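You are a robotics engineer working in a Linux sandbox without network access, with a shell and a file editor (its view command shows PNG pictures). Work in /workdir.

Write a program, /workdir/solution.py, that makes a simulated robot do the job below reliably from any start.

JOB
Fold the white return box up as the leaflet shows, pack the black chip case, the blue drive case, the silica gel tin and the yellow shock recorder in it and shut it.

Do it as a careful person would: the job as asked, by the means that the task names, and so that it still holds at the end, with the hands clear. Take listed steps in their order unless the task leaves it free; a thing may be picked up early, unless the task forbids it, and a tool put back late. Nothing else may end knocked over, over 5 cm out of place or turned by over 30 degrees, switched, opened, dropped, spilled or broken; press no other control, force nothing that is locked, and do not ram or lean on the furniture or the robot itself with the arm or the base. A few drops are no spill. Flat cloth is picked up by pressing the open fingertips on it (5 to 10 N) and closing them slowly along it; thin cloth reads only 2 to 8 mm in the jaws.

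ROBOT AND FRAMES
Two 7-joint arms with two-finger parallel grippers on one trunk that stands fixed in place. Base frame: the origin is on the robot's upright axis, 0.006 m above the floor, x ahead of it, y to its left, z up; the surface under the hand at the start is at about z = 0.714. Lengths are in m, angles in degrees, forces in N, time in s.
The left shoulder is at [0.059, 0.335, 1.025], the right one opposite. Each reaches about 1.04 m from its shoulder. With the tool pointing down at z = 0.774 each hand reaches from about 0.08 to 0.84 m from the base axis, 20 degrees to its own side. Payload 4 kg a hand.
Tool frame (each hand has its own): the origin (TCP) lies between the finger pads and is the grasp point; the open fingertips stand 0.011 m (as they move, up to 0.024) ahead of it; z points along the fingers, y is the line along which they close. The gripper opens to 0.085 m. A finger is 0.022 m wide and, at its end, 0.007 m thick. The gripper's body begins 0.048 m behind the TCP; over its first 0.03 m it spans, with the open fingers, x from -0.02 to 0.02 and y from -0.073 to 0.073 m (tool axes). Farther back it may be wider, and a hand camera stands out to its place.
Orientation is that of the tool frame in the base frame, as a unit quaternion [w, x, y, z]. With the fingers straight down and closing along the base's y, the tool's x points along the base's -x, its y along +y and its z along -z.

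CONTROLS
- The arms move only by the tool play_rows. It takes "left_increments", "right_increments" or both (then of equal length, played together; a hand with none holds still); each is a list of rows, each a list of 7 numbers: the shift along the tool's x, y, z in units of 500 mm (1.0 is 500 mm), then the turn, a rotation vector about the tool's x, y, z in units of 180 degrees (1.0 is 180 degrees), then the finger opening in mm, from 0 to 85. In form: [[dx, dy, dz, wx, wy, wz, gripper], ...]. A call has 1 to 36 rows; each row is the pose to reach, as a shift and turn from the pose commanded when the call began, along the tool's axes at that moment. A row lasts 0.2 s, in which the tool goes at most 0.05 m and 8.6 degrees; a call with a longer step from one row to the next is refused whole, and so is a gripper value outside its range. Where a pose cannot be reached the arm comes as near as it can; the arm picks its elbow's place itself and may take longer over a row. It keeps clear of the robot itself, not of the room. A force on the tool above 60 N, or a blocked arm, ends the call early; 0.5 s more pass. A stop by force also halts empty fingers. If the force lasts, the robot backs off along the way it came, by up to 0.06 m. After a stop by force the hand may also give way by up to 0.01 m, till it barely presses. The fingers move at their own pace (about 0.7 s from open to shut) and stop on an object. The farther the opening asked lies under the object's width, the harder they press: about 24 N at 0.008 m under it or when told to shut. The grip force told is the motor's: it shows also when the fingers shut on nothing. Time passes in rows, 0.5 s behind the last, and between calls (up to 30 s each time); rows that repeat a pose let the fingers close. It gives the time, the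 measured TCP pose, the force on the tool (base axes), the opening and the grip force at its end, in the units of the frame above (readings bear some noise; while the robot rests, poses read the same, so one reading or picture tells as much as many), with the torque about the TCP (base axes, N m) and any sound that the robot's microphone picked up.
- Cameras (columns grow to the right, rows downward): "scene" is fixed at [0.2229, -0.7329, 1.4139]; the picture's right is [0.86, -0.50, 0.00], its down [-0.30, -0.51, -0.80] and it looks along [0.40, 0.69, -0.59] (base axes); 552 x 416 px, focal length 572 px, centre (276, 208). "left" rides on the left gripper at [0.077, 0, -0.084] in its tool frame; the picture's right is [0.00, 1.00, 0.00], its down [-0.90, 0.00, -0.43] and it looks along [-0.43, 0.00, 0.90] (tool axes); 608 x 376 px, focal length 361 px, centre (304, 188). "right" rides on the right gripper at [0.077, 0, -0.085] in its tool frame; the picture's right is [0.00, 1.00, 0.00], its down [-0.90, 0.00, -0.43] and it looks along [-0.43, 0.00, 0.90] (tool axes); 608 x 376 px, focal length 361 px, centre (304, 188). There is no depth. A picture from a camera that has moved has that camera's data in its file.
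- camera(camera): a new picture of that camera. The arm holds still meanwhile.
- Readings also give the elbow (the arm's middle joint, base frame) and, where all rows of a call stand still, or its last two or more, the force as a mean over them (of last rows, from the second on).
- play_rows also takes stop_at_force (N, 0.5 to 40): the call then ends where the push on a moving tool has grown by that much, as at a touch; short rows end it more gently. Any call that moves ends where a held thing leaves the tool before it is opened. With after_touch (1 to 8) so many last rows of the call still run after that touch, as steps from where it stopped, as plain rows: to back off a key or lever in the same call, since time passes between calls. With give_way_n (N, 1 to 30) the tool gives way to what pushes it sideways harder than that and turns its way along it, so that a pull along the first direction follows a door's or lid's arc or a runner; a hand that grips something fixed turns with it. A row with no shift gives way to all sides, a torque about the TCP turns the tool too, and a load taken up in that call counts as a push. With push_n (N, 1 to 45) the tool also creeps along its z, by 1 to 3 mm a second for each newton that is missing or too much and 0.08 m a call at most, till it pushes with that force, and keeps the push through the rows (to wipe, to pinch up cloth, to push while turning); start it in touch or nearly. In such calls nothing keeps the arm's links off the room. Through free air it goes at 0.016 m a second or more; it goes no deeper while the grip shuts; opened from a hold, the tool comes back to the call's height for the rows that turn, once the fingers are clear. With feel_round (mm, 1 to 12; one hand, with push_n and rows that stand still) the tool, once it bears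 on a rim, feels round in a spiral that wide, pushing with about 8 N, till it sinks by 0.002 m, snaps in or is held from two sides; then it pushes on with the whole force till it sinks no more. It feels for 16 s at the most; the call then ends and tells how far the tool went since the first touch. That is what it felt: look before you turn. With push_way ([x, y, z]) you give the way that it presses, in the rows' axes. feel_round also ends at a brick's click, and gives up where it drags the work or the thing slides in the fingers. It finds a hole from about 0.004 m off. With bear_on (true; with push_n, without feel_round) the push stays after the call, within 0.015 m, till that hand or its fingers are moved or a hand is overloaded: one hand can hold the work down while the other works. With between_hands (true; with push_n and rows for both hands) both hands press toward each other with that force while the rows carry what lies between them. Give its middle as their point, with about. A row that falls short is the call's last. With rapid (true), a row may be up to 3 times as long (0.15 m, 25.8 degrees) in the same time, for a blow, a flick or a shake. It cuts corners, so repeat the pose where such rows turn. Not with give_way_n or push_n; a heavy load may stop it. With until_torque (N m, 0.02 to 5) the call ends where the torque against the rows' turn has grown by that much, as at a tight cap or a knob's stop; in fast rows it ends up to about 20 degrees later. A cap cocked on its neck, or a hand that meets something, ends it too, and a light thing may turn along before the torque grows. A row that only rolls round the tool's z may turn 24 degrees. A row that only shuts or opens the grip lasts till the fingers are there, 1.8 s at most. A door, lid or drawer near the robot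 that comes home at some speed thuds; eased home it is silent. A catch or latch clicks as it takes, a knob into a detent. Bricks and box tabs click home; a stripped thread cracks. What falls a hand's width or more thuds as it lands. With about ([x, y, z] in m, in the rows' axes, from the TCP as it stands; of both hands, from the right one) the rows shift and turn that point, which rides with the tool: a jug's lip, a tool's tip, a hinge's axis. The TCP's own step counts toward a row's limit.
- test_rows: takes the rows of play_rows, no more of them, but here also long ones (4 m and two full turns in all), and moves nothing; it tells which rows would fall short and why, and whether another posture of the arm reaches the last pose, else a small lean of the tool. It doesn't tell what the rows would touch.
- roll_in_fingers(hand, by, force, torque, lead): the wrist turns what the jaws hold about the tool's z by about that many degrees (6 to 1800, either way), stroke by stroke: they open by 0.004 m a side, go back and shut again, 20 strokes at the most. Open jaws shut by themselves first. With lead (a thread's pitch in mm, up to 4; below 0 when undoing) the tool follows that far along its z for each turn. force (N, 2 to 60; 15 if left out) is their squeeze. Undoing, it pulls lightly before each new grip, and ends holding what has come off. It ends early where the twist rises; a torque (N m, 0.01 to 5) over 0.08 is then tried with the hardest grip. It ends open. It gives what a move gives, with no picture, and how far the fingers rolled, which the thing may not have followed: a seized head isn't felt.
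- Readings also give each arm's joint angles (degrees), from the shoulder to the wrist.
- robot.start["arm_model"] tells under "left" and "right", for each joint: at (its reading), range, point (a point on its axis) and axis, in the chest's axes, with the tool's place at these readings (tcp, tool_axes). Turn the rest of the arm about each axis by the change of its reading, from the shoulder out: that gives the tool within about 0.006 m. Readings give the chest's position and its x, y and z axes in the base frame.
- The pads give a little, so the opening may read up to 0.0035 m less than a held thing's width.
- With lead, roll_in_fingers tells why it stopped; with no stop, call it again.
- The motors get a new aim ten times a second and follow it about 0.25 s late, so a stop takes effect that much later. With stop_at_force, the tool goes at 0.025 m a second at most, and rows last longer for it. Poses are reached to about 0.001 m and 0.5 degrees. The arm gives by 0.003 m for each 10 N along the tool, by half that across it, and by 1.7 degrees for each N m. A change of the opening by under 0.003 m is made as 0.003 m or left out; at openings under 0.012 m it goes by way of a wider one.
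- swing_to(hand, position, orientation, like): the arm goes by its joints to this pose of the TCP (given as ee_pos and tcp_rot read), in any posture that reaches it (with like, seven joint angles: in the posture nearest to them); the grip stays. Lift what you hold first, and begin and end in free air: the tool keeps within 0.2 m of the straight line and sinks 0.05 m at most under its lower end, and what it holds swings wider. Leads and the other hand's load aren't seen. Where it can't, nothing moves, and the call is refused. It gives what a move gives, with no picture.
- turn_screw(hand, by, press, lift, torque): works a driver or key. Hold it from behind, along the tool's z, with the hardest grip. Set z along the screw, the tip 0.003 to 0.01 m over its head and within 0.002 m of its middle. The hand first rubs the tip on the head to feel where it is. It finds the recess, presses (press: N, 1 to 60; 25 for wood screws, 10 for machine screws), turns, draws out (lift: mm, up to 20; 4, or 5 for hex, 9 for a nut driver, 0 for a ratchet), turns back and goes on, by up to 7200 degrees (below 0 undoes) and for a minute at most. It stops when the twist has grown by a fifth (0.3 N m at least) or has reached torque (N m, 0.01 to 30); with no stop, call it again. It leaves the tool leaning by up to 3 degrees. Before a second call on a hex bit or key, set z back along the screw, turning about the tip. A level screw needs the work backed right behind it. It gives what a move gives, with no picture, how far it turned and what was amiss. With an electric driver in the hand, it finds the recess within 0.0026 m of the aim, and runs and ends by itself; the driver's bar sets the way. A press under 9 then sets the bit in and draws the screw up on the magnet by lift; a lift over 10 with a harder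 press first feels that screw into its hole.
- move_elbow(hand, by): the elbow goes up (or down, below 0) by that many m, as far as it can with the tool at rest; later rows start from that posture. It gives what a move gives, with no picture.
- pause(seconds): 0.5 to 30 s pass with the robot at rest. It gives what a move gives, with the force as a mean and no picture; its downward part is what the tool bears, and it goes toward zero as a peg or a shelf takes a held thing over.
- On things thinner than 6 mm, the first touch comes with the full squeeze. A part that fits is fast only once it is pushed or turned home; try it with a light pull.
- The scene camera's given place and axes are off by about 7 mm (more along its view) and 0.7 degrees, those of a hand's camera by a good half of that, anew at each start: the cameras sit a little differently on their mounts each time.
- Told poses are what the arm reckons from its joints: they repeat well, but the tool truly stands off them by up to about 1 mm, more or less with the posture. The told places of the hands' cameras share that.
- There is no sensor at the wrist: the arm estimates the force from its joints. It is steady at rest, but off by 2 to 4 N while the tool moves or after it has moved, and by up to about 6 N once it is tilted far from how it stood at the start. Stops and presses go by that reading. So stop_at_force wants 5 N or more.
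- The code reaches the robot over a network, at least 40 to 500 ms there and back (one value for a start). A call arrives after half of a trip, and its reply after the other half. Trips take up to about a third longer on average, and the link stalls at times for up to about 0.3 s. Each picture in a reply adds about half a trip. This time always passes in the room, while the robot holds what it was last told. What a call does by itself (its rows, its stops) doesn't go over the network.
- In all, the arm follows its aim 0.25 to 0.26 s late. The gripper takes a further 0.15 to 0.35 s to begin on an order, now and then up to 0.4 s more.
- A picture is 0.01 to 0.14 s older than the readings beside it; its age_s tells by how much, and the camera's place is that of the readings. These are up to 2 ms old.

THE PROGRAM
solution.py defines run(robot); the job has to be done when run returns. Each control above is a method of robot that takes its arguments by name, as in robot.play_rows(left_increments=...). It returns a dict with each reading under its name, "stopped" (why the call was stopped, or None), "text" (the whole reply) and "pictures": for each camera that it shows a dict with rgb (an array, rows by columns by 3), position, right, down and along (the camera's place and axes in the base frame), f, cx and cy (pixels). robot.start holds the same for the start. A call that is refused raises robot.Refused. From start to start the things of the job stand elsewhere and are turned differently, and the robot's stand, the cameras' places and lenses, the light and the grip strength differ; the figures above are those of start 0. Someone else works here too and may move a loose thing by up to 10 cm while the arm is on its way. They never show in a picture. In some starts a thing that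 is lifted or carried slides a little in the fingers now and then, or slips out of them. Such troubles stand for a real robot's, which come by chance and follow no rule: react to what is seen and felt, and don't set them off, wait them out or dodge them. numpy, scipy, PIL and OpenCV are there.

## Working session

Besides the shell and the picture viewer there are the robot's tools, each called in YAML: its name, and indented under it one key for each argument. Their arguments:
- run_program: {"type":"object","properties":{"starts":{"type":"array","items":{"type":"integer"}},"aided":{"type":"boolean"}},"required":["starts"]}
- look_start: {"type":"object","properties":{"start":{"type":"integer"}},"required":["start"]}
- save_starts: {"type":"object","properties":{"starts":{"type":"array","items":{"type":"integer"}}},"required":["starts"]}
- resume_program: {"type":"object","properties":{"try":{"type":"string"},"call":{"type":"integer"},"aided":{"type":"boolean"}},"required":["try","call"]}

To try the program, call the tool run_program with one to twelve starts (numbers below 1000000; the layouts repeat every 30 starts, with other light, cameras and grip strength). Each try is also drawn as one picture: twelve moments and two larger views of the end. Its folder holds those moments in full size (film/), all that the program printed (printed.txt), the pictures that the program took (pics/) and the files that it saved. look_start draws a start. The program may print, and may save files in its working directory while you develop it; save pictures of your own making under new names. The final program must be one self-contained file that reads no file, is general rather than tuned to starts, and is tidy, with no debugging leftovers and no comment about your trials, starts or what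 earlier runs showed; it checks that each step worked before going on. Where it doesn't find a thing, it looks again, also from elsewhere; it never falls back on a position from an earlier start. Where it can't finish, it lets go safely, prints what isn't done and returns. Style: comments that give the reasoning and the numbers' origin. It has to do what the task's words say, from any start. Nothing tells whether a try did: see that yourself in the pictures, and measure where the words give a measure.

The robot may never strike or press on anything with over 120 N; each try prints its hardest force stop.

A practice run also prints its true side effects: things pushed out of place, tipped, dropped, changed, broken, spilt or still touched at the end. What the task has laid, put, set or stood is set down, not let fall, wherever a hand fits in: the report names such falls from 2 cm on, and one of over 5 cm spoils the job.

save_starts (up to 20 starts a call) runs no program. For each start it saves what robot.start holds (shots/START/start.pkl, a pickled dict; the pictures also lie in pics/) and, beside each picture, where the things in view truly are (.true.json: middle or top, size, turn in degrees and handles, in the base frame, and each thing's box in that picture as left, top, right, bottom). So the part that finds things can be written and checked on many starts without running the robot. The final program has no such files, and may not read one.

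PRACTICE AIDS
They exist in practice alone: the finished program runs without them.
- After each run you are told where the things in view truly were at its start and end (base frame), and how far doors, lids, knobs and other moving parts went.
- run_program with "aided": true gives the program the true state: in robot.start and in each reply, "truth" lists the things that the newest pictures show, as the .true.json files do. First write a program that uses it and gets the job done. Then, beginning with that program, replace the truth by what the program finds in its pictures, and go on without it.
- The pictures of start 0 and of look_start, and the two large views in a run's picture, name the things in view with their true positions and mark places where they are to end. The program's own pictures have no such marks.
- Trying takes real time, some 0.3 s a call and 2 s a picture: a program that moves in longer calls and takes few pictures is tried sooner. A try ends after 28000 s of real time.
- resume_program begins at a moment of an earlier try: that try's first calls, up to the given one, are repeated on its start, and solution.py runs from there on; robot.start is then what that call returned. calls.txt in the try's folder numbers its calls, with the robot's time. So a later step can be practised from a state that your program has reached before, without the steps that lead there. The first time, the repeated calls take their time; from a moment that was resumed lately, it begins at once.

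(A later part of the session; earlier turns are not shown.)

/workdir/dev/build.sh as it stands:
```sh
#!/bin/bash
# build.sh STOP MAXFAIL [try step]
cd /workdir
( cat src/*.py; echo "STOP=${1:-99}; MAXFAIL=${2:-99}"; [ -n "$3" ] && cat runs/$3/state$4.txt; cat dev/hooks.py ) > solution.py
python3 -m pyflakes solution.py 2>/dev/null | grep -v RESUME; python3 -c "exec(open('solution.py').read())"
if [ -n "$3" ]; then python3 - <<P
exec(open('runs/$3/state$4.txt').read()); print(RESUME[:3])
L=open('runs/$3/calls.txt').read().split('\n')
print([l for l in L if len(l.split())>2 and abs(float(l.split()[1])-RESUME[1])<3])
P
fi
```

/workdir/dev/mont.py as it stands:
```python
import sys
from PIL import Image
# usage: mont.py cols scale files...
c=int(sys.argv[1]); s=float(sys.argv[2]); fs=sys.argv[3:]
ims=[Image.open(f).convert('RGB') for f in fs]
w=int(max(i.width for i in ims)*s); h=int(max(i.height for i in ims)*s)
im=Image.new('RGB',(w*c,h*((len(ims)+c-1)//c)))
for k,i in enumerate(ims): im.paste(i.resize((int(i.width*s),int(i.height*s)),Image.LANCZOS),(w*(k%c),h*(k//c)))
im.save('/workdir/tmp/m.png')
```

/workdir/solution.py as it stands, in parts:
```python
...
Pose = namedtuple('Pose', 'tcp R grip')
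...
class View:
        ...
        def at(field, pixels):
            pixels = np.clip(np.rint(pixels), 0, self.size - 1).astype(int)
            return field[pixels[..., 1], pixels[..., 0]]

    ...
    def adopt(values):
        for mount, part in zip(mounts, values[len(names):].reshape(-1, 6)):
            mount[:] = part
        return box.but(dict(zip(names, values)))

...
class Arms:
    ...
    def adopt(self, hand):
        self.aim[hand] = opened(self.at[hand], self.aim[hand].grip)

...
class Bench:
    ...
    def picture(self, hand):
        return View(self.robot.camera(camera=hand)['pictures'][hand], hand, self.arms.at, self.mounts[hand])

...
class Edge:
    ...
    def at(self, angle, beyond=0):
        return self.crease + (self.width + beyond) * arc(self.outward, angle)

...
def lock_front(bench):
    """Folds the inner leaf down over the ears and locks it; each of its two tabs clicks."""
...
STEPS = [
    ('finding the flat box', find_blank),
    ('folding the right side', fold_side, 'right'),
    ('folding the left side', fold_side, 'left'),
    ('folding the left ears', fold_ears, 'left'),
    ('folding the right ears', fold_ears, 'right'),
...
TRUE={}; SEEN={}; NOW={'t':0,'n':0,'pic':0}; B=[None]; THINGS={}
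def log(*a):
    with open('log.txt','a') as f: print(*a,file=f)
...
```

resume_program:
  try: "087_start223"
  call: 169
  aided: true

```text
start 223: the program ran to its end; ended at 420 s after 3 calls; force stops 0; side effects: rb box is still touched; rb box inner is still touched; picture: runs/090_start223/film.png
truly, at the start (base frame, m): white return box middle [0.502, -0.002, 0.719], turned -29.0 degrees; black chip case middle [0.652, -0.205, 0.726], turned -30.0 degrees; white return box inside top [0.503, -0.001, 0.721], turned -29.0 degrees; blue drive case middle [0.705, -0.131, 0.726], turned -58.0 degrees; silica gel tin middle [0.762, -0.054, 0.726], turned -61.0 degrees; yellow shock recorder middle [0.811, 0.036, 0.727], turned -49.0 degrees; white return box right front ear middle [0.56, -0.162, 0.719], turned to -0.0 degrees (shut 90.0, open 0.0); white return box inner wall middle [0.421, -0.151, 0.719], turned to -0.0 degrees (shut 90.0, open 0.0); white return box wall top middle [0.435, -0.126, 0.719], turned to -0.0 degrees (shut 90.0, open 0.0); white return box front wall middle [0.449, -0.101, 0.719], turned to -0.0 degrees (shut 90.0, open 0.0); white return box left back ear middle [0.445, 0.157, 0.719], turned to 0.0 degrees (shut 90.0, open 0.0); white return box left lid wing middle [0.507, 0.249, 0.719], turned to 0.0 degrees (shut 90.0, open 0.0); white return box right side middle [0.614, -0.063, 0.719], turned to 0.0 degrees (shut 90.0, open 0.0); white return box back wall middle [0.556, 0.096, 0.719], turned to -0.0 degrees (shut 90.0, open 0.0); white return box lid middle [0.608, 0.19, 0.719], turned to -0.0 degrees (shut 90.0, open 0.0); white return box left front ear middle [0.337, -0.04, 0.719], turned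 to -0.0 degrees (shut 90.0, open 0.0)
truly, at the end (base frame, m): white return box middle [0.477, 0.008, 0.719], turned -31.0 degrees; black chip case middle [0.652, -0.205, 0.726], turned -30.0 degrees; white return box inside top [0.478, 0.01, 0.721], turned -31.0 degrees; silica gel tin middle [0.762, -0.054, 0.726], turned -61.0 degrees; white return box inner wall middle [0.439, -0.056, 0.767], turned to 114.5 degrees (shut 90.0, open 0.0); white return box left back ear middle [0.456, 0.114, 0.744], turned to 95.7 degrees (shut 90.0, open 0.0); white return box wall top middle [0.427, -0.076, 0.773], turned to 8.7 degrees (shut 90.0, open 0.0); white return box right side middle [0.564, -0.043, 0.745], turned to 91.9 degrees (shut 90.0, open 0.0); white return box front wall middle [0.43, -0.071, 0.744], turned to 77.2 degrees (shut 90.0, open 0.0); white return box back wall middle [0.535, 0.105, 0.719], turned to 0.0 degrees (shut 90.0, open 0.0); white return box left side middle [0.391, 0.06, 0.745], turned to 91.9 degrees (shut 90.0, open 0.0); white return box right back ear middle [0.581, 0.041, 0.744], turned to 94.8 degrees (shut 90.0, open 0.0); white return box left front ear middle [0.374, -0.025, 0.744], turned to 92.8 degrees (shut 90.0, open 0.0); white return box lid middle [0.589, 0.197, 0.719], turned to -0.0 degrees (shut 90.0, open 0.0); white return box left lid wing middle [0.491, 0.259, 0.719], turned to -0.0 degrees (shut 90.0, open 0.0); white return box right lid wing middle [0.692, 0.14, 0.719], turned to 0.0 degrees (shut 90.0, open 0.0)
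truly, parts that move: white return box right front ear turns from 90 (shut) to 0 (open) degrees: -0 at the start, -0 to 91.8 on the way, 91.8 at the end; white return box inner wall turns from 90 (shut) to 0 (open) degrees: -0 at the start, -0 to 114.5 on the way, 114.5 at the end; white return box wall top turns from 90 (shut) to 0 (open) degrees: -0 at the start, -0 to 8.9 on the way, 8.7 at the end; white return box front wall turns from 90 (shut) to 0 (open) degrees: -0 at the start, -0 to 77.2 on the way, 77.2 at the end; white return box left back ear turns from 90 (shut) to 0 (open) degrees: 0 at the start, 0 to 95.7 on the way, 95.7 at the end; white return box left lid wing turns from 90 (shut) to 0 (open) degrees: 0 at the start, 0 to 0 on the way, -0 at the end; white return box right side turns from 90 (shut) to 0 (open) degrees: 0 at the start, 0 to 91.9 on the way, 91.9 at the end; white return box back wall turns from 90 (shut) to 0 (open) degrees: -0 at the start, -0 to -0 on the way, 0 at the end
```

```bash
cd /workdir && cat runs/089_start223/log.txt runs/090_start223/log.txt; python3 dev/mont.py 2 0.9 runs/087_start223/pics/200_right.png $(ls runs/090_start223/pics/*.png | tail -3)
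```

```text
left [35 10 7] F [8 3 39] g0.0 [-1 25] [6 54 -44 120 112 36 -105]
right [-172 -47 114] F [1 -0 0] g0.0 [-0 -30] [-22 60 -61 88 24 74 110]
x=477 y=8 yaw=59 LBE=96 LS=92 IW=23 RBE=95 WT=2 RS=92 LFE=91 FW=42 RFE=92  z 717.8 []
left [35 10 7] F [8 2 38] g0.0 [-1 25] [6 54 -44 120 112 36 -105]
right [-49 -45 48] F [4 2 30] g0.0 [-0 -30] [-6 71 -56 69 26 74 109]
x=477 y=8 yaw=59 RFE=92 IW=114 LBE=96 WT=9 RS=92 FW=77 LS=92 RBE=95 LFE=93  z 717.8 []
```

View /workdir/tmp/m.png

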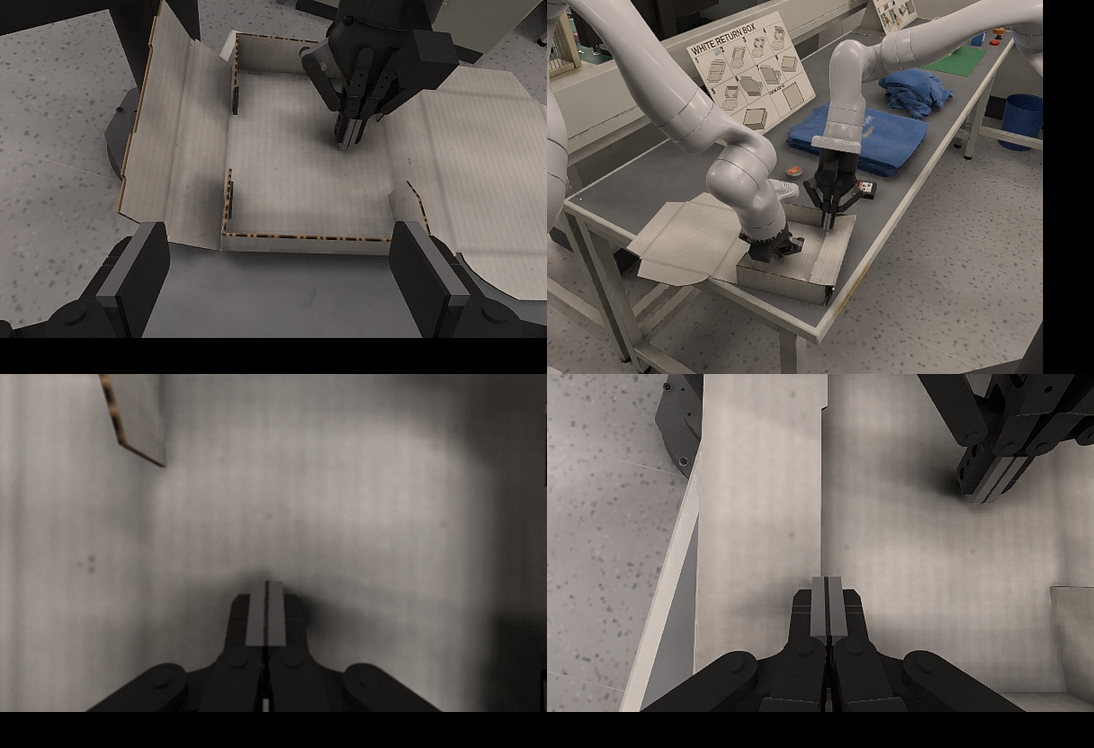

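```bash
cd /workdir && cat > dev/r223.sh <<'S'
#!/bin/bash
# r223.sh extra-line : resume step 6 of 087_start223 with the true place
cd /workdir; dev/build.sh 7 ${MF:-0} 088_start223 6 >/dev/null; cat >> solution.py <<E
def first6(bench):
    if not NOW.get('did'):
        NOW['did']=1; a=bench.arms
        a.adopt('right'); a.aim['left']=Pose(a.at['left'].tcp-a.force['left']*[0.6,0.6,0.45],a.at['left'].R,0)
        bench.picture('right')
        bench.box.update({k:TRUE[k] for k in ('x','y','yaw')}); bench.box['front wall']=47
        $1
    lock_front(bench)
STEPS[6]=('lock',first6)
E
S
chmod +x dev/r223.sh; dev/r223.sh "roll_front(bench); raise SystemExit"; echo SPLIT=6 >> solution.py; cat > dev/lg.sh <<'S'
#!/bin/bash
cd /workdir; sed -E 's/ g0.0 L\[[^]]*\]c-?[0-9]+//; s/ tab.*//; s/(FW|WT|IW)=-?[0-9]+ //g' $(ls -d runs/* | tail -1)/log.txt | grep -v '^    test' | cut -c1-${W:-150}
S
chmod +x dev/lg.sh; grep -n "^HALF_X\|^EAR_X\|^WALL\|^SLOT_X\|^INNER\|^CARD" src/*.py
```

```text
src/b_card.py:4:CARD = 3.0
src/b_card.py:5:HALF_X, HALF_Y = 86.5, 101.5        # the floor's creases
src/b_card.py:6:WALL, BACK_WALL = 51.0, 52.0        # heights of the walls
src/b_card.py:7:EAR_X = 83.3                        # the ears' creases
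src/b_card.py:8:WALL_TOP, INNER_WALL = 7.0, 48.5    # the front wall's top strip and inner leaf
src/b_card.py:11:SLOT_X = (-81.8, -77.2)
```

resume_program:
  try: "087_start223"
  call: 168
  aided: true

```text
start 223: the program ran to its end; ended at 444 s after 34 calls; force stops 0; side effects: rb box is still touched; rb box inner is still touched; picture: runs/091_start223/film.png
truly, at the start (base frame, m): white return box middle [0.502, -0.002, 0.719], turned -29.0 degrees; black chip case middle [0.652, -0.205, 0.726], turned -30.0 degrees; white return box inside top [0.503, -0.001, 0.721], turned -29.0 degrees; blue drive case middle [0.705, -0.131, 0.726], turned -58.0 degrees; silica gel tin middle [0.762, -0.054, 0.726], turned -61.0 degrees; yellow shock recorder middle [0.811, 0.036, 0.727], turned -49.0 degrees; white return box right front ear middle [0.56, -0.162, 0.719], turned to -0.0 degrees (shut 90.0, open 0.0); white return box inner wall middle [0.421, -0.151, 0.719], turned to -0.0 degrees (shut 90.0, open 0.0); white return box wall top middle [0.435, -0.126, 0.719], turned to -0.0 degrees (shut 90.0, open 0.0); white return box front wall middle [0.449, -0.101, 0.719], turned to -0.0 degrees (shut 90.0, open 0.0); white return box left back ear middle [0.445, 0.157, 0.719], turned to 0.0 degrees (shut 90.0, open 0.0); white return box left lid wing middle [0.507, 0.249, 0.719], turned to 0.0 degrees (shut 90.0, open 0.0); white return box right side middle [0.614, -0.063, 0.719], turned to 0.0 degrees (shut 90.0, open 0.0); white return box back wall middle [0.556, 0.096, 0.719], turned to -0.0 degrees (shut 90.0, open 0.0); white return box lid middle [0.608, 0.19, 0.719], turned to -0.0 degrees (shut 90.0, open 0.0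); white return box left front ear middle [0.337, -0.04, 0.719], turned to -0.0 degrees (shut 90.0, open 0.0)
truly, at the end (base frame, m): white return box middle [0.477, 0.008, 0.719], turned -31.0 degrees; black chip case middle [0.652, -0.205, 0.726], turned -30.0 degrees; white return box inside top [0.478, 0.009, 0.721], turned -31.0 degrees; silica gel tin middle [0.762, -0.054, 0.726], turned -61.0 degrees; white return box inner wall middle [0.443, -0.049, 0.75], turned to 47.6 degrees (shut 90.0, open 0.0); white return box wall top middle [0.434, -0.065, 0.77], turned to 96.6 degrees (shut 90.0, open 0.0); white return box front wall middle [0.433, -0.067, 0.745], turned to 88.4 degrees (shut 90.0, open 0.0); white return box left back ear middle [0.456, 0.114, 0.744], turned to 95.6 degrees (shut 90.0, open 0.0); white return box right side middle [0.564, -0.044, 0.745], turned to 91.5 degrees (shut 90.0, open 0.0); white return box back wall middle [0.535, 0.104, 0.719], turned to 0.0 degrees (shut 90.0, open 0.0); white return box left side middle [0.391, 0.059, 0.745], turned to 91.2 degrees (shut 90.0, open 0.0); white return box right back ear middle [0.581, 0.04, 0.744], turned to 94.8 degrees (shut 90.0, open 0.0); white return box lid middle [0.589, 0.196, 0.719], turned to -0.0 degrees (shut 90.0, open 0.0); white return box left lid wing middle [0.491, 0.259, 0.719], turned to -0.0 degrees (shut 90.0, open 0.0); white return box right lid wing middle [0.692, 0.139, 0.719], turned to 0.0 degrees (shut 90.0, open 0.0); white return box lid flap middle [0.642, 0.284, 0.719], turned to 0.0 degrees (shut 90.0, open 0.0)
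truly, parts that move: white return box right front ear turns from 90 (shut) to 0 (open) degrees: -0 at the start, -0 to 94.5 on the way, 89.6 at the end; white return box inner wall turns from 90 (shut) to 0 (open) degrees: -0 at the start, -0 to 49.3 on the way, 47.6 at the end; white return box wall top turns from 90 (shut) to 0 (open) degrees: -0 at the start, -0 to 96.6 on the way, 96.6 at the end; white return box front wall turns from 90 (shut) to 0 (open) degrees: -0 at the start, -0 to 90.7 on the way, 88.4 at the end; white return box left back ear turns from 90 (shut) to 0 (open) degrees: 0 at the start, 0 to 95.7 on the way, 95.6 at the end; white return box left lid wing turns from 90 (shut) to 0 (open) degrees: 0 at the start, 0 to 0 on the way, -0 at the end; white return box right side turns from 90 (shut) to 0 (open) degrees: 0 at the start, 0 to 91.9 on the way, 91.5 at the end; white return box back wall turns from 90 (shut) to 0 (open) degrees: -0 at the start, -0 to -0 on the way, 0 at the end
```

```bash
cd /workdir && dev/lg.sh
```

```text
== 6 lock t=360.4
  360s pic1 right x=477 y=9 yaw=59 LBE=96 LS=92 RBE=95 RS=92 LFE=91 RFE=92  | [41.8 2.3 22.7]
  415s r[-172 -45 113] F[0 2 -0]  | [41.8 2.3 22.7]
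  416s r[-173 -44 112] F[-1 1 0]  | [41.8 2.3 22.7]
  418s r[-154 -44 67] F[-1 2 0]  | [44.5 4.0 28.6]
  419s r[-146 -44 74] F[-0 1 -0]  | [50.2 3.8 27.0]
  420s r[-136 -45 80] F[-0 3 1]  | [55.8 3.7 26.8]
  420s r[-127 -45 83] F[-2 1 1]  | [61.3 3.7 26.8]
  421s r[-117 -44 86] F[-1 1 -0]  | [67.7 3.8 26.8]
  422s r[-108 -44 84] F[-5 1 1]  | [71.7 5.7 30.8]
  423s r[-99 -45 81] F[-2 -0 2]  | [76.8 6.5 32.6]
  424s r[-92 -45 77] F[-3 2 4]  | [83.8 6.6 32.6]
  425s r[-86 -44 73] F[-2 0 6]  | [90.4 6.4 32.0]
  426s r[-85 -45 72] F[-4 1 9]  | [90.5 8.4 34.5]
  427s r[-83 -45 71] F[-6 2 11]  | [90.6 10.8 37.5]
  428s r[-82 -45 70] F[-7 3 14]  | [90.6 13.8 41.0]
  429s r[-80 -45 68] F[-7 3 16] LFE=94 RFE=94  | [90.7 20.4 44.5]
  430s r[-78 -45 66] F[-4 3 16]  | [90.7 33.2 44.9]
  431s r[-77 -45 64] F[-2 2 20]  | [90.6 47.5 41.6]
  432s r[-77 -45 66] F[-5 0 7]  | [90.7 41.3 34.8]
  433s r[-69 -44 73] F[-1 2 2]  | [90.6 33.0 32.2]
  434s r[-62 -44 78] F[-2 3 0]  | [90.6 31.9 31.6]
  435s r[-60 -44 74] F[-3 3 3]  | [90.6 36.0 34.5]
  436s r[-58 -45 71] F[-4 2 4]  | [90.6 39.8 37.5]
  436s r[-56 -45 67] F[-3 2 6]  | [90.6 43.4 40.6]
  437s r[-54 -45 64] F[-2 -0 5]  | [90.6 47.4 43.1]
  438s r[-52 -45 59] F[-3 2 8]  | [90.6 53.9 45.0]
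  439s r[-52 -45 55] F[-0 4 6]  | [90.6 60.2 45.3]
  440s r[-52 -45 51] F[-2 2 8] LFE=92 RFE=92  | [90.5 65.8 46.8]
  441s r[-52 -45 46] F[1 1 6]  | [90.5 71.4 49.3]
  442s r[-52 -45 42] F[-0 1 7]  | [90.5 79.4 48.7]
  443s r[-54 -45 36] F[2 1 4] LFE=91  | [87.6 89.5 47.5]
  444s r[-56 -45 33] F[3 1 6] RFE=90  | [88.4 96.5 47.6]
STOP 443.9
```

```bash
cd /workdir && ls && wc -l src/*.py && cat src/f_tray.py
```

```text
dev
pics
runs
shots
solution.py
src
start0
tmp
  157 src/a_base.py
  378 src/b_card.py
  122 src/c_scene.py
  155 src/d_arms.py
  199 src/e_bench.py
  412 src/f_tray.py
  141 src/g_pack.py
  326 src/h_lid.py
   59 src/z_run.py
 1949 total
# ---------------------------------------------------------- finding the blank

def search_blank(bench, x, y, yaws):
    """Searches two pictures from 0.55 m over the table, one on each side of (x, y), for the flat blank."""
    for hand, k in SIDE.items():
        R = tool(-k * Y, CAMERA_TILT * k * Y)
        bench.arms.swing(hand, Pose(vec(x, y + 180 * k, TABLE + 556) - R @ CAMERA, R, OPEN))
    views = [bench.picture(hand) for hand in HANDS]
    places = grid(x + steps(-225, 225, 15), y + steps(-255, 330, 15), yaws)
    box = search_place(Box.flat(x=0, y=0, z=TABLE + CARD, yaw=0), views, places, 7,
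                       index=np.flatnonzero(RIM_INNER & (RIM_CREASE == ''))[::3])
    box = search_place(box, views, box.place + grid(steps(-15, 15, 3), steps(-15, 15, 3), steps(-5, 5, 1)), 3)
    return box, views


def find_blank(bench):
    """Finds the blank, the table and the parts, and how the hand cameras really sit."""
    free = {'x': 20, 'y': 20, 'z': 20, 'yaw': 5}
    # First with the lid pointing away from the robot, then from elsewhere and turned any way.
    for x, y, yaws in ((530, 50, (-60, 110)), (450, 130, (-180, 175)), (560, -50, (-180, 175))):
        bench.mounts = {hand: np.zeros(6) for hand in HANDS}
        mounts = list(bench.mounts.values())
        box, high = search_blank(bench, x, y, steps(*yaws, 5))
        box = fit(box, high, free, (8, 5, 3, 2), mounts)
        if support(box, high) > RIGHT_WAY_ROUND:
            break
    else:
        raise Failed('the flat box is not found')
    bench.box = box
    # Near views with the cameras turned another way tell their shifts from their tilts.
    near = [bench.view(hand, vec(50, 0, 0), box.R.T @ vec(0, 110 * k, 290), rolls)
            for hand, k in SIDE.items() for rolls in ((150, 120, 90, 60), (-30, 0, 30))]
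    bench.box = fit(box, high + near, free, (6, 3, 2, 2), mounts)
    # One view may lose many edges against a bright floor behind the table, but not nearly all of them.
    supports = [support(bench.box, [view]) for view in near]
    if np.mean(supports) < RIGHT_WAY_ROUND or min(supports) < FOUND / 2:
        raise Failed('the box has moved')
    bench.note_parts(high)
    bench.table = Table(bench.box, high, bench.parts.values())


def plan_shift(bench):
    """The shift that puts the floor on the table and within reach, and the parts that lie in its way.

    A part is in the way if the blank would push it, or leave less than 18 mm for a fingertip.
    """
    wrists = {'left': [(130, 150, 350), (0, 215, 330), (-120, 168, 345)],
              'right': [(60, -220, 335), (70, -140, 335), (-100, -215, 320), (-240, 0, 330)]}
    shifts = grid(steps(-144, 144, 8), steps(-144, 144, 8), [0])
    places = bench.box.place + shifts
    costs = bench.cost_of_places(places, wrists, -12) + 6 * shifts.any(1)
    # The right hand reaches that far only by leaning, and works better upright.
    upright = placed([(130, -150, 350), (140, -70, 350), (0, -215, 330)], places) + bench.box['z'] * Z
    costs += excess(np.linalg.norm(upright - SHOULDER['right'], axis=2).max(1) - 700) / 2
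    for name, edge in EDGES.items():
        if bench.box[name] < 20:
            spots = edge.at(0) + np.outer([-40, 0, 40], np.cross(edge.outward, Z))
            costs += 30 * bench.table.brink(placed(spots, places)).min(1)
    card = np.concatenate([bench.box.but(dict.fromkeys(CREASES, 0)).rim()[::6, 0],
                           bench.box.to_base(grid([-30, 30], [-35, 35], [0]))])
    in_way = {name: np.any([bench.gap_to_parts(card + share * shifts[:, None], [name]).min(1) < 18 * share
                            for share in steps(0.2, 1, 0.2)], 0)
              for name in bench.parts if not bench.lies_on(name, 'lid')}
    best = np.argmin(costs + 15 * sum(in_way.values()))
    return shifts[best], [name for name, blocked in in_way.items() if blocked[best]]


def shift_blank(bench):
    """Where the blank lies badly, clears its way and slides it under one finger."""
    shift, in_way = plan_shift(bench)
    for _ in PARTS:
        if in_way:
            set_aside(bench, *in_way)
            shift, in_way = plan_shift(bench)
    if in_way:
        raise Failed(f'the {in_way[0]} is in the way')
    if shift.any():
        bench.hold('left', 40 * X, bench.box.R.T @ unit(shift))
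        arms = bench.arms
        before, pressed = tip_of(arms.at['left']), arms.aim['left']
        arms.move({'left': [shifted(pressed, 8 * Z), shifted(pressed, shift + 8 * Z)]}, 10)
        slid = level(tip_of(arms.at['left']) - before)
        bench.parts.update({name: sighting._replace(at=sighting.at + slid)
                            for name, sighting in bench.parts.items() if bench.lies_on(name, 'lid')})
        bench.box['x'], bench.box['y'], _ = bench.box.origin + slid
        bench.release()


# ------------------------------------------------------------ walls and ears

def pad_press(angle):
    """How far a pad aims into an edge that it lifts: the flatter the card, the more friction it needs."""
    return np.interp(angle, [20, 60, 90], [17, 7, 0])


class Edge:
    """The free edge of a panel with a level crease, worked with the pad of one open finger."""

    GRIP = 30

    def __init__(self, crease, outward, width):
        self.crease, self.outward, self.width = crease + CARD / 2 * Z, outward, width

    def at(self, angle, beyond=0):
        return self.crease + (self.width + beyond) * arc(self.outward, angle)

    def catch(self):
        """The fingertip slides along the table until its pad presses on the edge with about 20 N."""
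        return [level(self.at(0, beyond)) + z * Z for beyond, z in ((6, -2), (-20, -2), (-20, 0))]

    def scoop(self, lift):
        """Friction lifts the edge; let go, it stays some 8 degrees up and a fingertip fits under it."""
        up = [self.at(a, -20) for a in [*steps(3, lift, 7), lift, lift, lift, lift]]
        down = [self.at(35, -3), self.at(22, 3), self.at(15, 8)]
        return up + down + [level(self.at(0, beyond)) - Z for beyond in (8, -17)]

    def behind(self, angle):
        """The fingertip's place when the pad has pushed the edge round to this angle."""
        return (self.at(angle) - 10 * arc(self.outward, max(angle, 90))
                - self.outward * pad_press(angle))

    def plans(self, bench, hand, paths):
        """The paths at those spots along the edge where the finger has room on the table."""
        def crowding(shift):
            finger = self.at(0, 15) + np.outer(shift + vec(-11, 0, 11), along)
            return (excess(16 - bench.gap_to_parts(bench.box.to_base(finger)).min())
                    + 10 * bench.table.brink(bench.box.to_base(self.at(0) + shift * along)))

        along = np.cross(self.outward, Z)
        along *= np.sign(along @ bench.toward_shoulder(hand, self.at(0)))
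        ways = grid([0, 20, -20, 40, -40, 60, -60], [0, 10, 20, 30, -15], [-1, 1])
        for shift, lean, camera in sorted(ways, key=lambda w: 4 * crowding(w[0]) + abs(w[0]) / 8 + abs(w[1])):
            R = turn(np.cross(Z, along), lean) @ tool(camera * along, 10 * self.outward)
            aside = np.sign(R[:, 1] @ self.outward) * self.GRIP / 2
            yield [[bench.box.pose(point + shift * along + dip(R) * Z, R, self.GRIP, aside) for point in path]
                   for path in paths]


EDGES = {'left side': Edge(HALF_Y * Y, Y, WALL), 'right side': Edge(-HALF_Y * Y, -Y, WALL),
         'front wall': Edge(-(HALF_X + WALL + WALL_TOP / 2) * X, -X, INNER_WALL + WALL_TOP / 2)}


def come_down(bench, hand, plans):
    """Like approach, but it makes sure that the fingers have not come down on something."""
    free = bench.arms.force[hand][2]
    plan = bench.approach(hand, plans)
    if bench.arms.force[hand][2] - free > 9:
        raise Failed(f'something is under the {hand} hand')
    return plan


def look_at_half(bench, hand):
    view = bench.look(hand, vec(0, 130 * SIDE[hand], 0), vec(0, 20 * SIDE[hand], 300), {hand + ' side': (0, 112)},
                      {hand + ' front ear': (-50, 110)}, {hand + ' back ear': (-50, 110)})
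    bench.note_parts([view])


def fold_side(bench, hand):
    """Bends one side wall to 165 degrees for 10 s, from where it springs back to upright."""
    name, outward, arms = hand + ' side', SIDE[hand] * Y, bench.arms
    edge = EDGES[name]
    shift_blank(bench)
    bench.hold(OTHER[hand], -32 * outward, outward)
    look_at_half(bench, hand)
    angle = bench.box[name]
    beside = edge.at(angle) + 7 * outward + (8 if angle < 20 else -10) * Z
    _, scoop, bend, ease = come_down(bench, hand, edge.plans(bench, hand, [
        [beside], edge.catch() + edge.scoop(55) if angle < 20 else [],
        [edge.behind(a) for a in steps(max(angle, 14), 165, 8)],
        [edge.behind(a) for a in steps(165, 66, 17)] + [edge.at(66, 20)]]))
    arms.move({hand: scoop}, 5)
    arms.move({hand: bend}, 10)
    arms.wait(10)
    arms.move({hand: ease})
    bench.box[name] = 92
    look_at_half(bench, hand)
    bench.expect(name, 86, 112)


def bend_ear(bench, hand, end, angle, seconds):
    """Sweeps an ear inward with a shut fingertip, low down so as to spare the side's crease."""
    def outer(a):
        return vec(j * sin(a), k * cos(a), 0)

    def spot(R, a, gap=0):
        # A finger that leans over the ear meets its top edge, 35 mm higher, first.
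        thickness = 11 * abs(outer(a) @ R[:, :2]).sum() + excess(35 * outer(a) @ R[:, 2] / -R[2, 2])
        return (vec(j * EAR_X, k * HALF_Y, 14) + np.interp(a, [30, 120], [50, 42]) * outer(a + 90)
                + (CARD / 2 + gap + thickness) * outer(a))

    def plans():
        # Up to 45 degrees, a push on the top edge would wedge the ear's foot against the card below.
        way = bench.toward_shoulder(hand, vec(j * 130, k * 100, 0))
        for a in (0, 45):
            way = unit(way + excess(-way @ outer(a)) * outer(a))
        for lean in (0, 10, 20, 30):
            for camera in (X, -X):
                R = tool(camera, lean * way + 3 * outer(20))
                yield [[bench.box.pose(point, R) for point in path] for path in (
                    [spot(R, start, 8)], [spot(R, a) for a in steps(start, angle, 14)],
                    [spot(R, a) for a in steps(angle, 70, 20)] + [spot(R, 70) + 55 * Z])]

    name, k, j = f'{hand} {end} ear', SIDE[hand], 1 if end == 'back' else -1
    start = bench.box[name]
    _, bend, ease = come_down(bench, hand, plans())
    bench.arms.move({hand: bend})
    bench.arms.wait(seconds)
    bench.arms.move({hand: ease})
    bench.box[name] = 92


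def straighten_side(bench, hand):
    """Bending its ears leaves a side leaning out by some 6 degrees: pushes it back upright."""
    def plans():
        for lean in (0, -12, -24):
            for camera in (X, -X):
                poses = [bench.box.pose(vec(0, SIDE[hand] * y, 35), tool(camera, lean * X)) for y in (132, 109)]
                yield [poses[:1], poses[1:] * 3 + poses[:1]]

    bench.arms.move({hand: bench.approach(hand, plans())[1]}, 6)


def fold_ears(bench, hand):
    """Folds both ears of one side in, just past square so that they don't push the walls out."""
    shift_blank(bench)
    if bench.holder != OTHER[hand]:
        bench.hold(OTHER[hand], -32 * SIDE[hand] * Y, 0 * Y)
        look_at_half(bench, hand)
    for end, angle in (('front', 161), ('back', 165)):
        now = bench.box[f'{hand} {end} ear']
        if now < 88:
            bend_ear(bench, hand, end, angle, 5 if now < 60 else 15)
    straighten_side(bench, hand)
    look_at_half(bench, hand)
    bench.expect(hand + ' front ear', 80, 105)
    bench.expect(hand + ' back ear', 88, 108)


def leaf_angle(box):
    return box['wall top'] + box['inner wall']


def inner_wall(wall, fold, distance, y=0):
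    """A point on the front wall's inner leaf, with the wall and the leaf at these angles."""
    return (vec(-HALF_X, y, CARD / 2) + (WALL + WALL_TOP / 2) * arc(-X, wall)
            + distance * arc(-X, wall + fold))


def look_at_front(bench):
    """Looks at the front wall and tells whether it is raised; let go upright, it sinks back to some 55 degrees.

    That is judged by the slope of wall and leaf together, which a picture shows better than either's angle.
    """
    view = bench.look('right', vec(-30, -20, 0), vec(-40, -130, 290),
                      {'front wall': (0, 96), 'inner wall': (-10, 100)})
    bench.note_parts([view])
    return bench.box['front wall'] + leaf_angle(bench.box) / 2 > 42


def raise_front(bench):
    """Lifts the front wall by the edge of its inner leaf and holds it upright for 8 s."""
    def behind(wall, fold):
        return (inner_wall(wall, fold, edge.width) - 13 * arc(-X, max(wall + fold, 90))
                + X * pad_press(wall + fold))

    arms, edge = bench.arms, EDGES['front wall']
    shift_blank(bench)
    bench.hold('left', vec(40, 10, 0), -X)
    if look_at_front(bench):
        return
    free_edge = inner_wall(bench.box['front wall'], leaf_angle(bench.box), edge.width)
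    flat = free_edge[2] < 18
    angles = [(0, f) for f in steps(20, 50, 6)] + [(a, np.interp(a, [40, 90], [50, 36])) for a in steps(6, 90, 6)]
    _, scoop, lift, ease = come_down(bench, 'right', edge.plans(bench, 'right', [
        [edge.at(0, 7) + 8 * Z if flat else free_edge - vec(7, 0, 10)], edge.catch() + edge.scoop(65) if flat else [],
        [behind(*pair) for pair in angles if inner_wall(*pair, edge.width)[2] > free_edge[2]],
        [behind(a, np.interp(a, [40, 85], [20, 35])) for a in steps(85, 40, 8)] + [vec(-155, 0, 115)]]))
    arms.move({'right': scoop}, 5)
    arms.move({'right': lift}, 11)
    arms.wait(8)
    arms.move({'right': ease})
    bench.box.update({'front wall': 51, 'wall top': 7, 'inner wall': 10})
    if not look_at_front(bench):
        raise Failed('the front wall has not stayed up')


def at_front(hand, leans=(0, -8, 8)):
    """Ways (y, tool axes) for a hand to stand over the front wall beside the other one."""
    side = SIDE[hand] * Y
    for lean in leans:
        yield 55 * side[1], tool(side, 12 * side + lean * X)
        yield 45 * side[1], tool(-side, 30 * side + lean * X)


def roll_front(bench):
    """The right fingertips roll the inner leaf over the ears and down inside.

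    A stage is the wall's angle, the leaf's angle and how far along the leaf they press.
    """
    def plans():
        points = [inner_wall(*stage) for stage in stages]
        for y, R in at_front('right', leans):
            yield [[box.pose(point + y * Y, R, 0, FINGER_THICKNESS * np.sign(R[0, 1]))
                    for point in [points[0] + vec(-20, 0, 45)] + points]]

    box = bench.box
    rising = steps(min(box['front wall'] - 6, 40), 88, 6)
    if leaf_angle(box) < 70:
        # A short push close behind the top strip starts its outer crease, which would otherwise
        # leave all the bending to the inner one.  Pushed at its far end, the leaf bends both alike.
        leans = 0, -8, 8
        stages = [(a, np.interp(a, [40, 88], [20, 35]), np.interp(a, [64, 88], [36, 19])) for a in rising]
        stages += [(88, f, 17) for f in steps(45, 95, 10)] + [(88, 70, 22), (88, 60, 32)]
        stages += [(88, f, np.interp(f, [60, 110], [41, 45])) for f in steps(60, 126, 6)]
    else:
        # With the leaf bent already, they push the wall itself and keep it up by rubbing over
        # its top, tilted like a ski so as not to catch in the creases.
        leans = -14, -8, 0
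        stages = [(a, 0, -11) for a in rising] + [(88, 0, 3), (88, 62, 10)]
        stages += [(88, np.interp(d, [15, 27, 45], [88, 100, 126]), d) for d in steps(15, 45, 6)]
    bench.arms.move({'right': bench.approach('right', plans())[0]}, 12)
    if np.linalg.norm(bench.arms.at['right'].tcp - bench.arms.aim['right'].tcp) > 13:
        raise Failed('the inner leaf has not gone down')
    box.update({'front wall': 88, 'wall top': 70, 'inner wall': 68})


def squeeze_front(bench):
    """The left jaws straddle the wall and draw the inner leaf up to it.

    The outer pad first pushes the wall back to its place and then stays there.
    While the jaws are wide, their knuckles let in no more than 42 mm of the wall.
    """
    def plans():
        for y, R in at_front('left'):
            z = 15 + 2.7 * dip(R)
            stages = [(-118, 0, 85), (-88.5, 0, 66), (-88.5, 0, 52), (-88.5, 0, 40), (-88.5, 0, 28),
                      (-88.5, 4, 20), (-88.5, 8, 11)]
            yield [[bench.box.pose(vec(-75.5, y, height), R, OPEN) for height in (75, z)],
                   [bench.box.pose(vec(pad + grip / 2, y, z - lower), R, grip)
                    for pad, lower, grip in stages for _ in range(2)]]

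    down, squeeze = bench.approach('left', plans())
    bench.arms.move({'left': down}, 12)
    bench.arms.move({'left': squeeze}, 4)
    bench.arms.grip('left', 0)
    if not 7 < bench.arms.at['left'].grip < 26:
        raise Failed('the inner leaf has not come up to the wall')


def help_squeeze(bench):
    """Where the tabs drag on the floor, one pair of jaws is too weak: the right one joins in."""
    above, down = bench.approach('right', ([[bench.box.pose(vec(-82, y, z + dip(R)), R, 44) for z in (75, 8)]]
                                           for y, R in at_front('right')))[0]
    bench.arms.move({'right': [down]}, 12)
    for grip in (0, 0, 44):
        bench.arms.grip('right', grip)
    bench.arms.move({'right': [above]}, 15)


def press_tabs(bench):
    """Presses the inner leaf's tabs into the floor's slots.

    The slots are barely wider than the tabs, which stand over them while the left
    jaws are 9 to 11 mm apart.  Stiff card takes some 55 N, too near one hand's
    limit, so the right fingers bear on the wall's top and the left jaws drag the
    leaf down with another 25 N.  If the tabs miss, the jaws ease off and draw them up anew.
    """
    arms = bench.arms
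    above, on_top = bench.approach('right', (
        [[bench.box.pose(vec(-83, -55, z), tool(camera, vec(lean, -6, 0))) for z in (100, 57)]]
        for lean in (0, -8, 8) for camera in (X, -X, -Y)))[0]
    arms.move({'right': [shifted(on_top, 8 * Z)]}, 20)
    free = arms.force['right']
    arms.move({'right': [shifted(on_top, -6 * Z)]}, 3)
    for width, force in ((0, 42), (10, 44), (13, 28), (13, 42), (0, 49), (13, 35)):
        arms.bear('right', 15 * Z, free)
        for grip in (0, width):
            arms.grip('left', grip)
        arms.bear('right', force * Z, free)
        arms.grip('left', 0)
        arms.move({'left': [shifted(arms.aim['left'], -13 * Z)] * 3 + [arms.aim['left']]}, 3)
        for grip in (7, 11):
            arms.grip('left', grip)
        if arms.clicks >= 2:
            break
    arms.grip('left', arms.at['left'].grip + 19)
    arms.bear('right', 47 * Z, free)
    arms.move({'left': [backed(arms.aim['left'], 70)]}, 12)
    arms.move({'right': [shifted(on_top, 5 * Z), above]}, 8)
    if arms.clicks < 2:
        raise Failed('the tabs have not clicked')


def lock_front(bench):
    """Folds the inner leaf down over the ears and locks it; each of its two tabs clicks."""
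    if bench.arms.clicks < 2:
        if not bench.holder:
            bench.box.update({'front wall': 50, 'wall top': 40, 'inner wall': 45})
            look_at_front(bench)
            bench.hold('left', vec(40, 10, 0), -X)
        roll_front(bench)
        bench.release()
        squeeze_front(bench)
        if bench.arms.at['left'].grip > 12:
            help_squeeze(bench)
        press_tabs(bench)
    bench.locked = dict.fromkeys(('front wall', 'wall top', 'inner wall', 'left front ear', 'right front ear'), 90)
    bench.box.update(bench.locked)
    bench.park('right')
    bench.look('left', vec(0, 0, 0), vec(0, 40, 300))
```

```bash
cd /workdir && cat dev/r223.sh; echo ------; cat dev/lg.sh; echo -----; cat dev/peek.sh; echo ----; cat dev/build.sh; diff <(cat src/*.py) tmp/final_v4.py && echo same
```

```text
#!/bin/bash
# r223.sh extra-line : resume step 6 of 087_start223 with the true place
cd /workdir; dev/build.sh 7 ${MF:-0} 088_start223 6 >/dev/null; cat >> solution.py <<E
def first6(bench):
    if not NOW.get('did'):
        NOW['did']=1; a=bench.arms
        a.adopt('right'); a.aim['left']=Pose(a.at['left'].tcp-a.force['left']*[0.6,0.6,0.45],a.at['left'].R,0)
        bench.picture('right')
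        bench.box.update({k:TRUE[k] for k in ('x','y','yaw')}); bench.box['front wall']=47
        $1
    lock_front(bench)
STEPS[6]=('lock',first6)
E
------
#!/bin/bash
cd /workdir; sed -E 's/ g0.0 L\[[^]]*\]c-?[0-9]+//; s/ tab.*//; s/(FW|WT|IW)=-?[0-9]+ //g' $(ls -d runs/* | tail -1)/log.txt | grep -v '^    test' | cut -c1-${W:-150}
-----
#!/bin/bash
# peek.sh: a program that prints the hands in the true box frame and the true angles, with three pictures
cd /workdir; dev/build.sh >/dev/null; cat >> solution.py <<'E'
def run(robot):
    eat(robot.start)
    for c in ('scene','left','right'): eat(robot.camera(camera=c))
    b=Box.flat(**{k:TRUE[k] for k in ('x','y','z','yaw')}); a=Arms(robot)
    for h in HANDS: log(h,v(b.to_box(tip_of(a.at[h]))),'F',v(a.force[h]@b.R),'g%.1f'%a.at[h].grip,v(-57.3*np.arcsin((a.at[h].R[:,2]@b.R)[:2])),v(a.joints[h]))
    log(changes(),'z %.1f'%TRUE['z'],[l[:200] for l in robot.start['text'].split('\n') if not l.startswith(('t:','left','right','chest'))])
E
----
#!/bin/bash
# build.sh STOP MAXFAIL [try step]
cd /workdir
( cat src/*.py; echo "STOP=${1:-99}; MAXFAIL=${2:-99}"; [ -n "$3" ] && cat runs/$3/state$4.txt; cat dev/hooks.py ) > solution.py
python3 -m pyflakes solution.py 2>/dev/null | grep -v RESUME; python3 -c "exec(open('solution.py').read())"
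if [ -n "$3" ]; then python3 - <<P
exec(open('runs/$3/state$4.txt').read()); print(RESUME[:3])
L=open('runs/$3/calls.txt').read().split('\n')
print([l for l in L if len(l.split())>2 and abs(float(l.split()[1])-RESUME[1])<3])
P
fi
same
```

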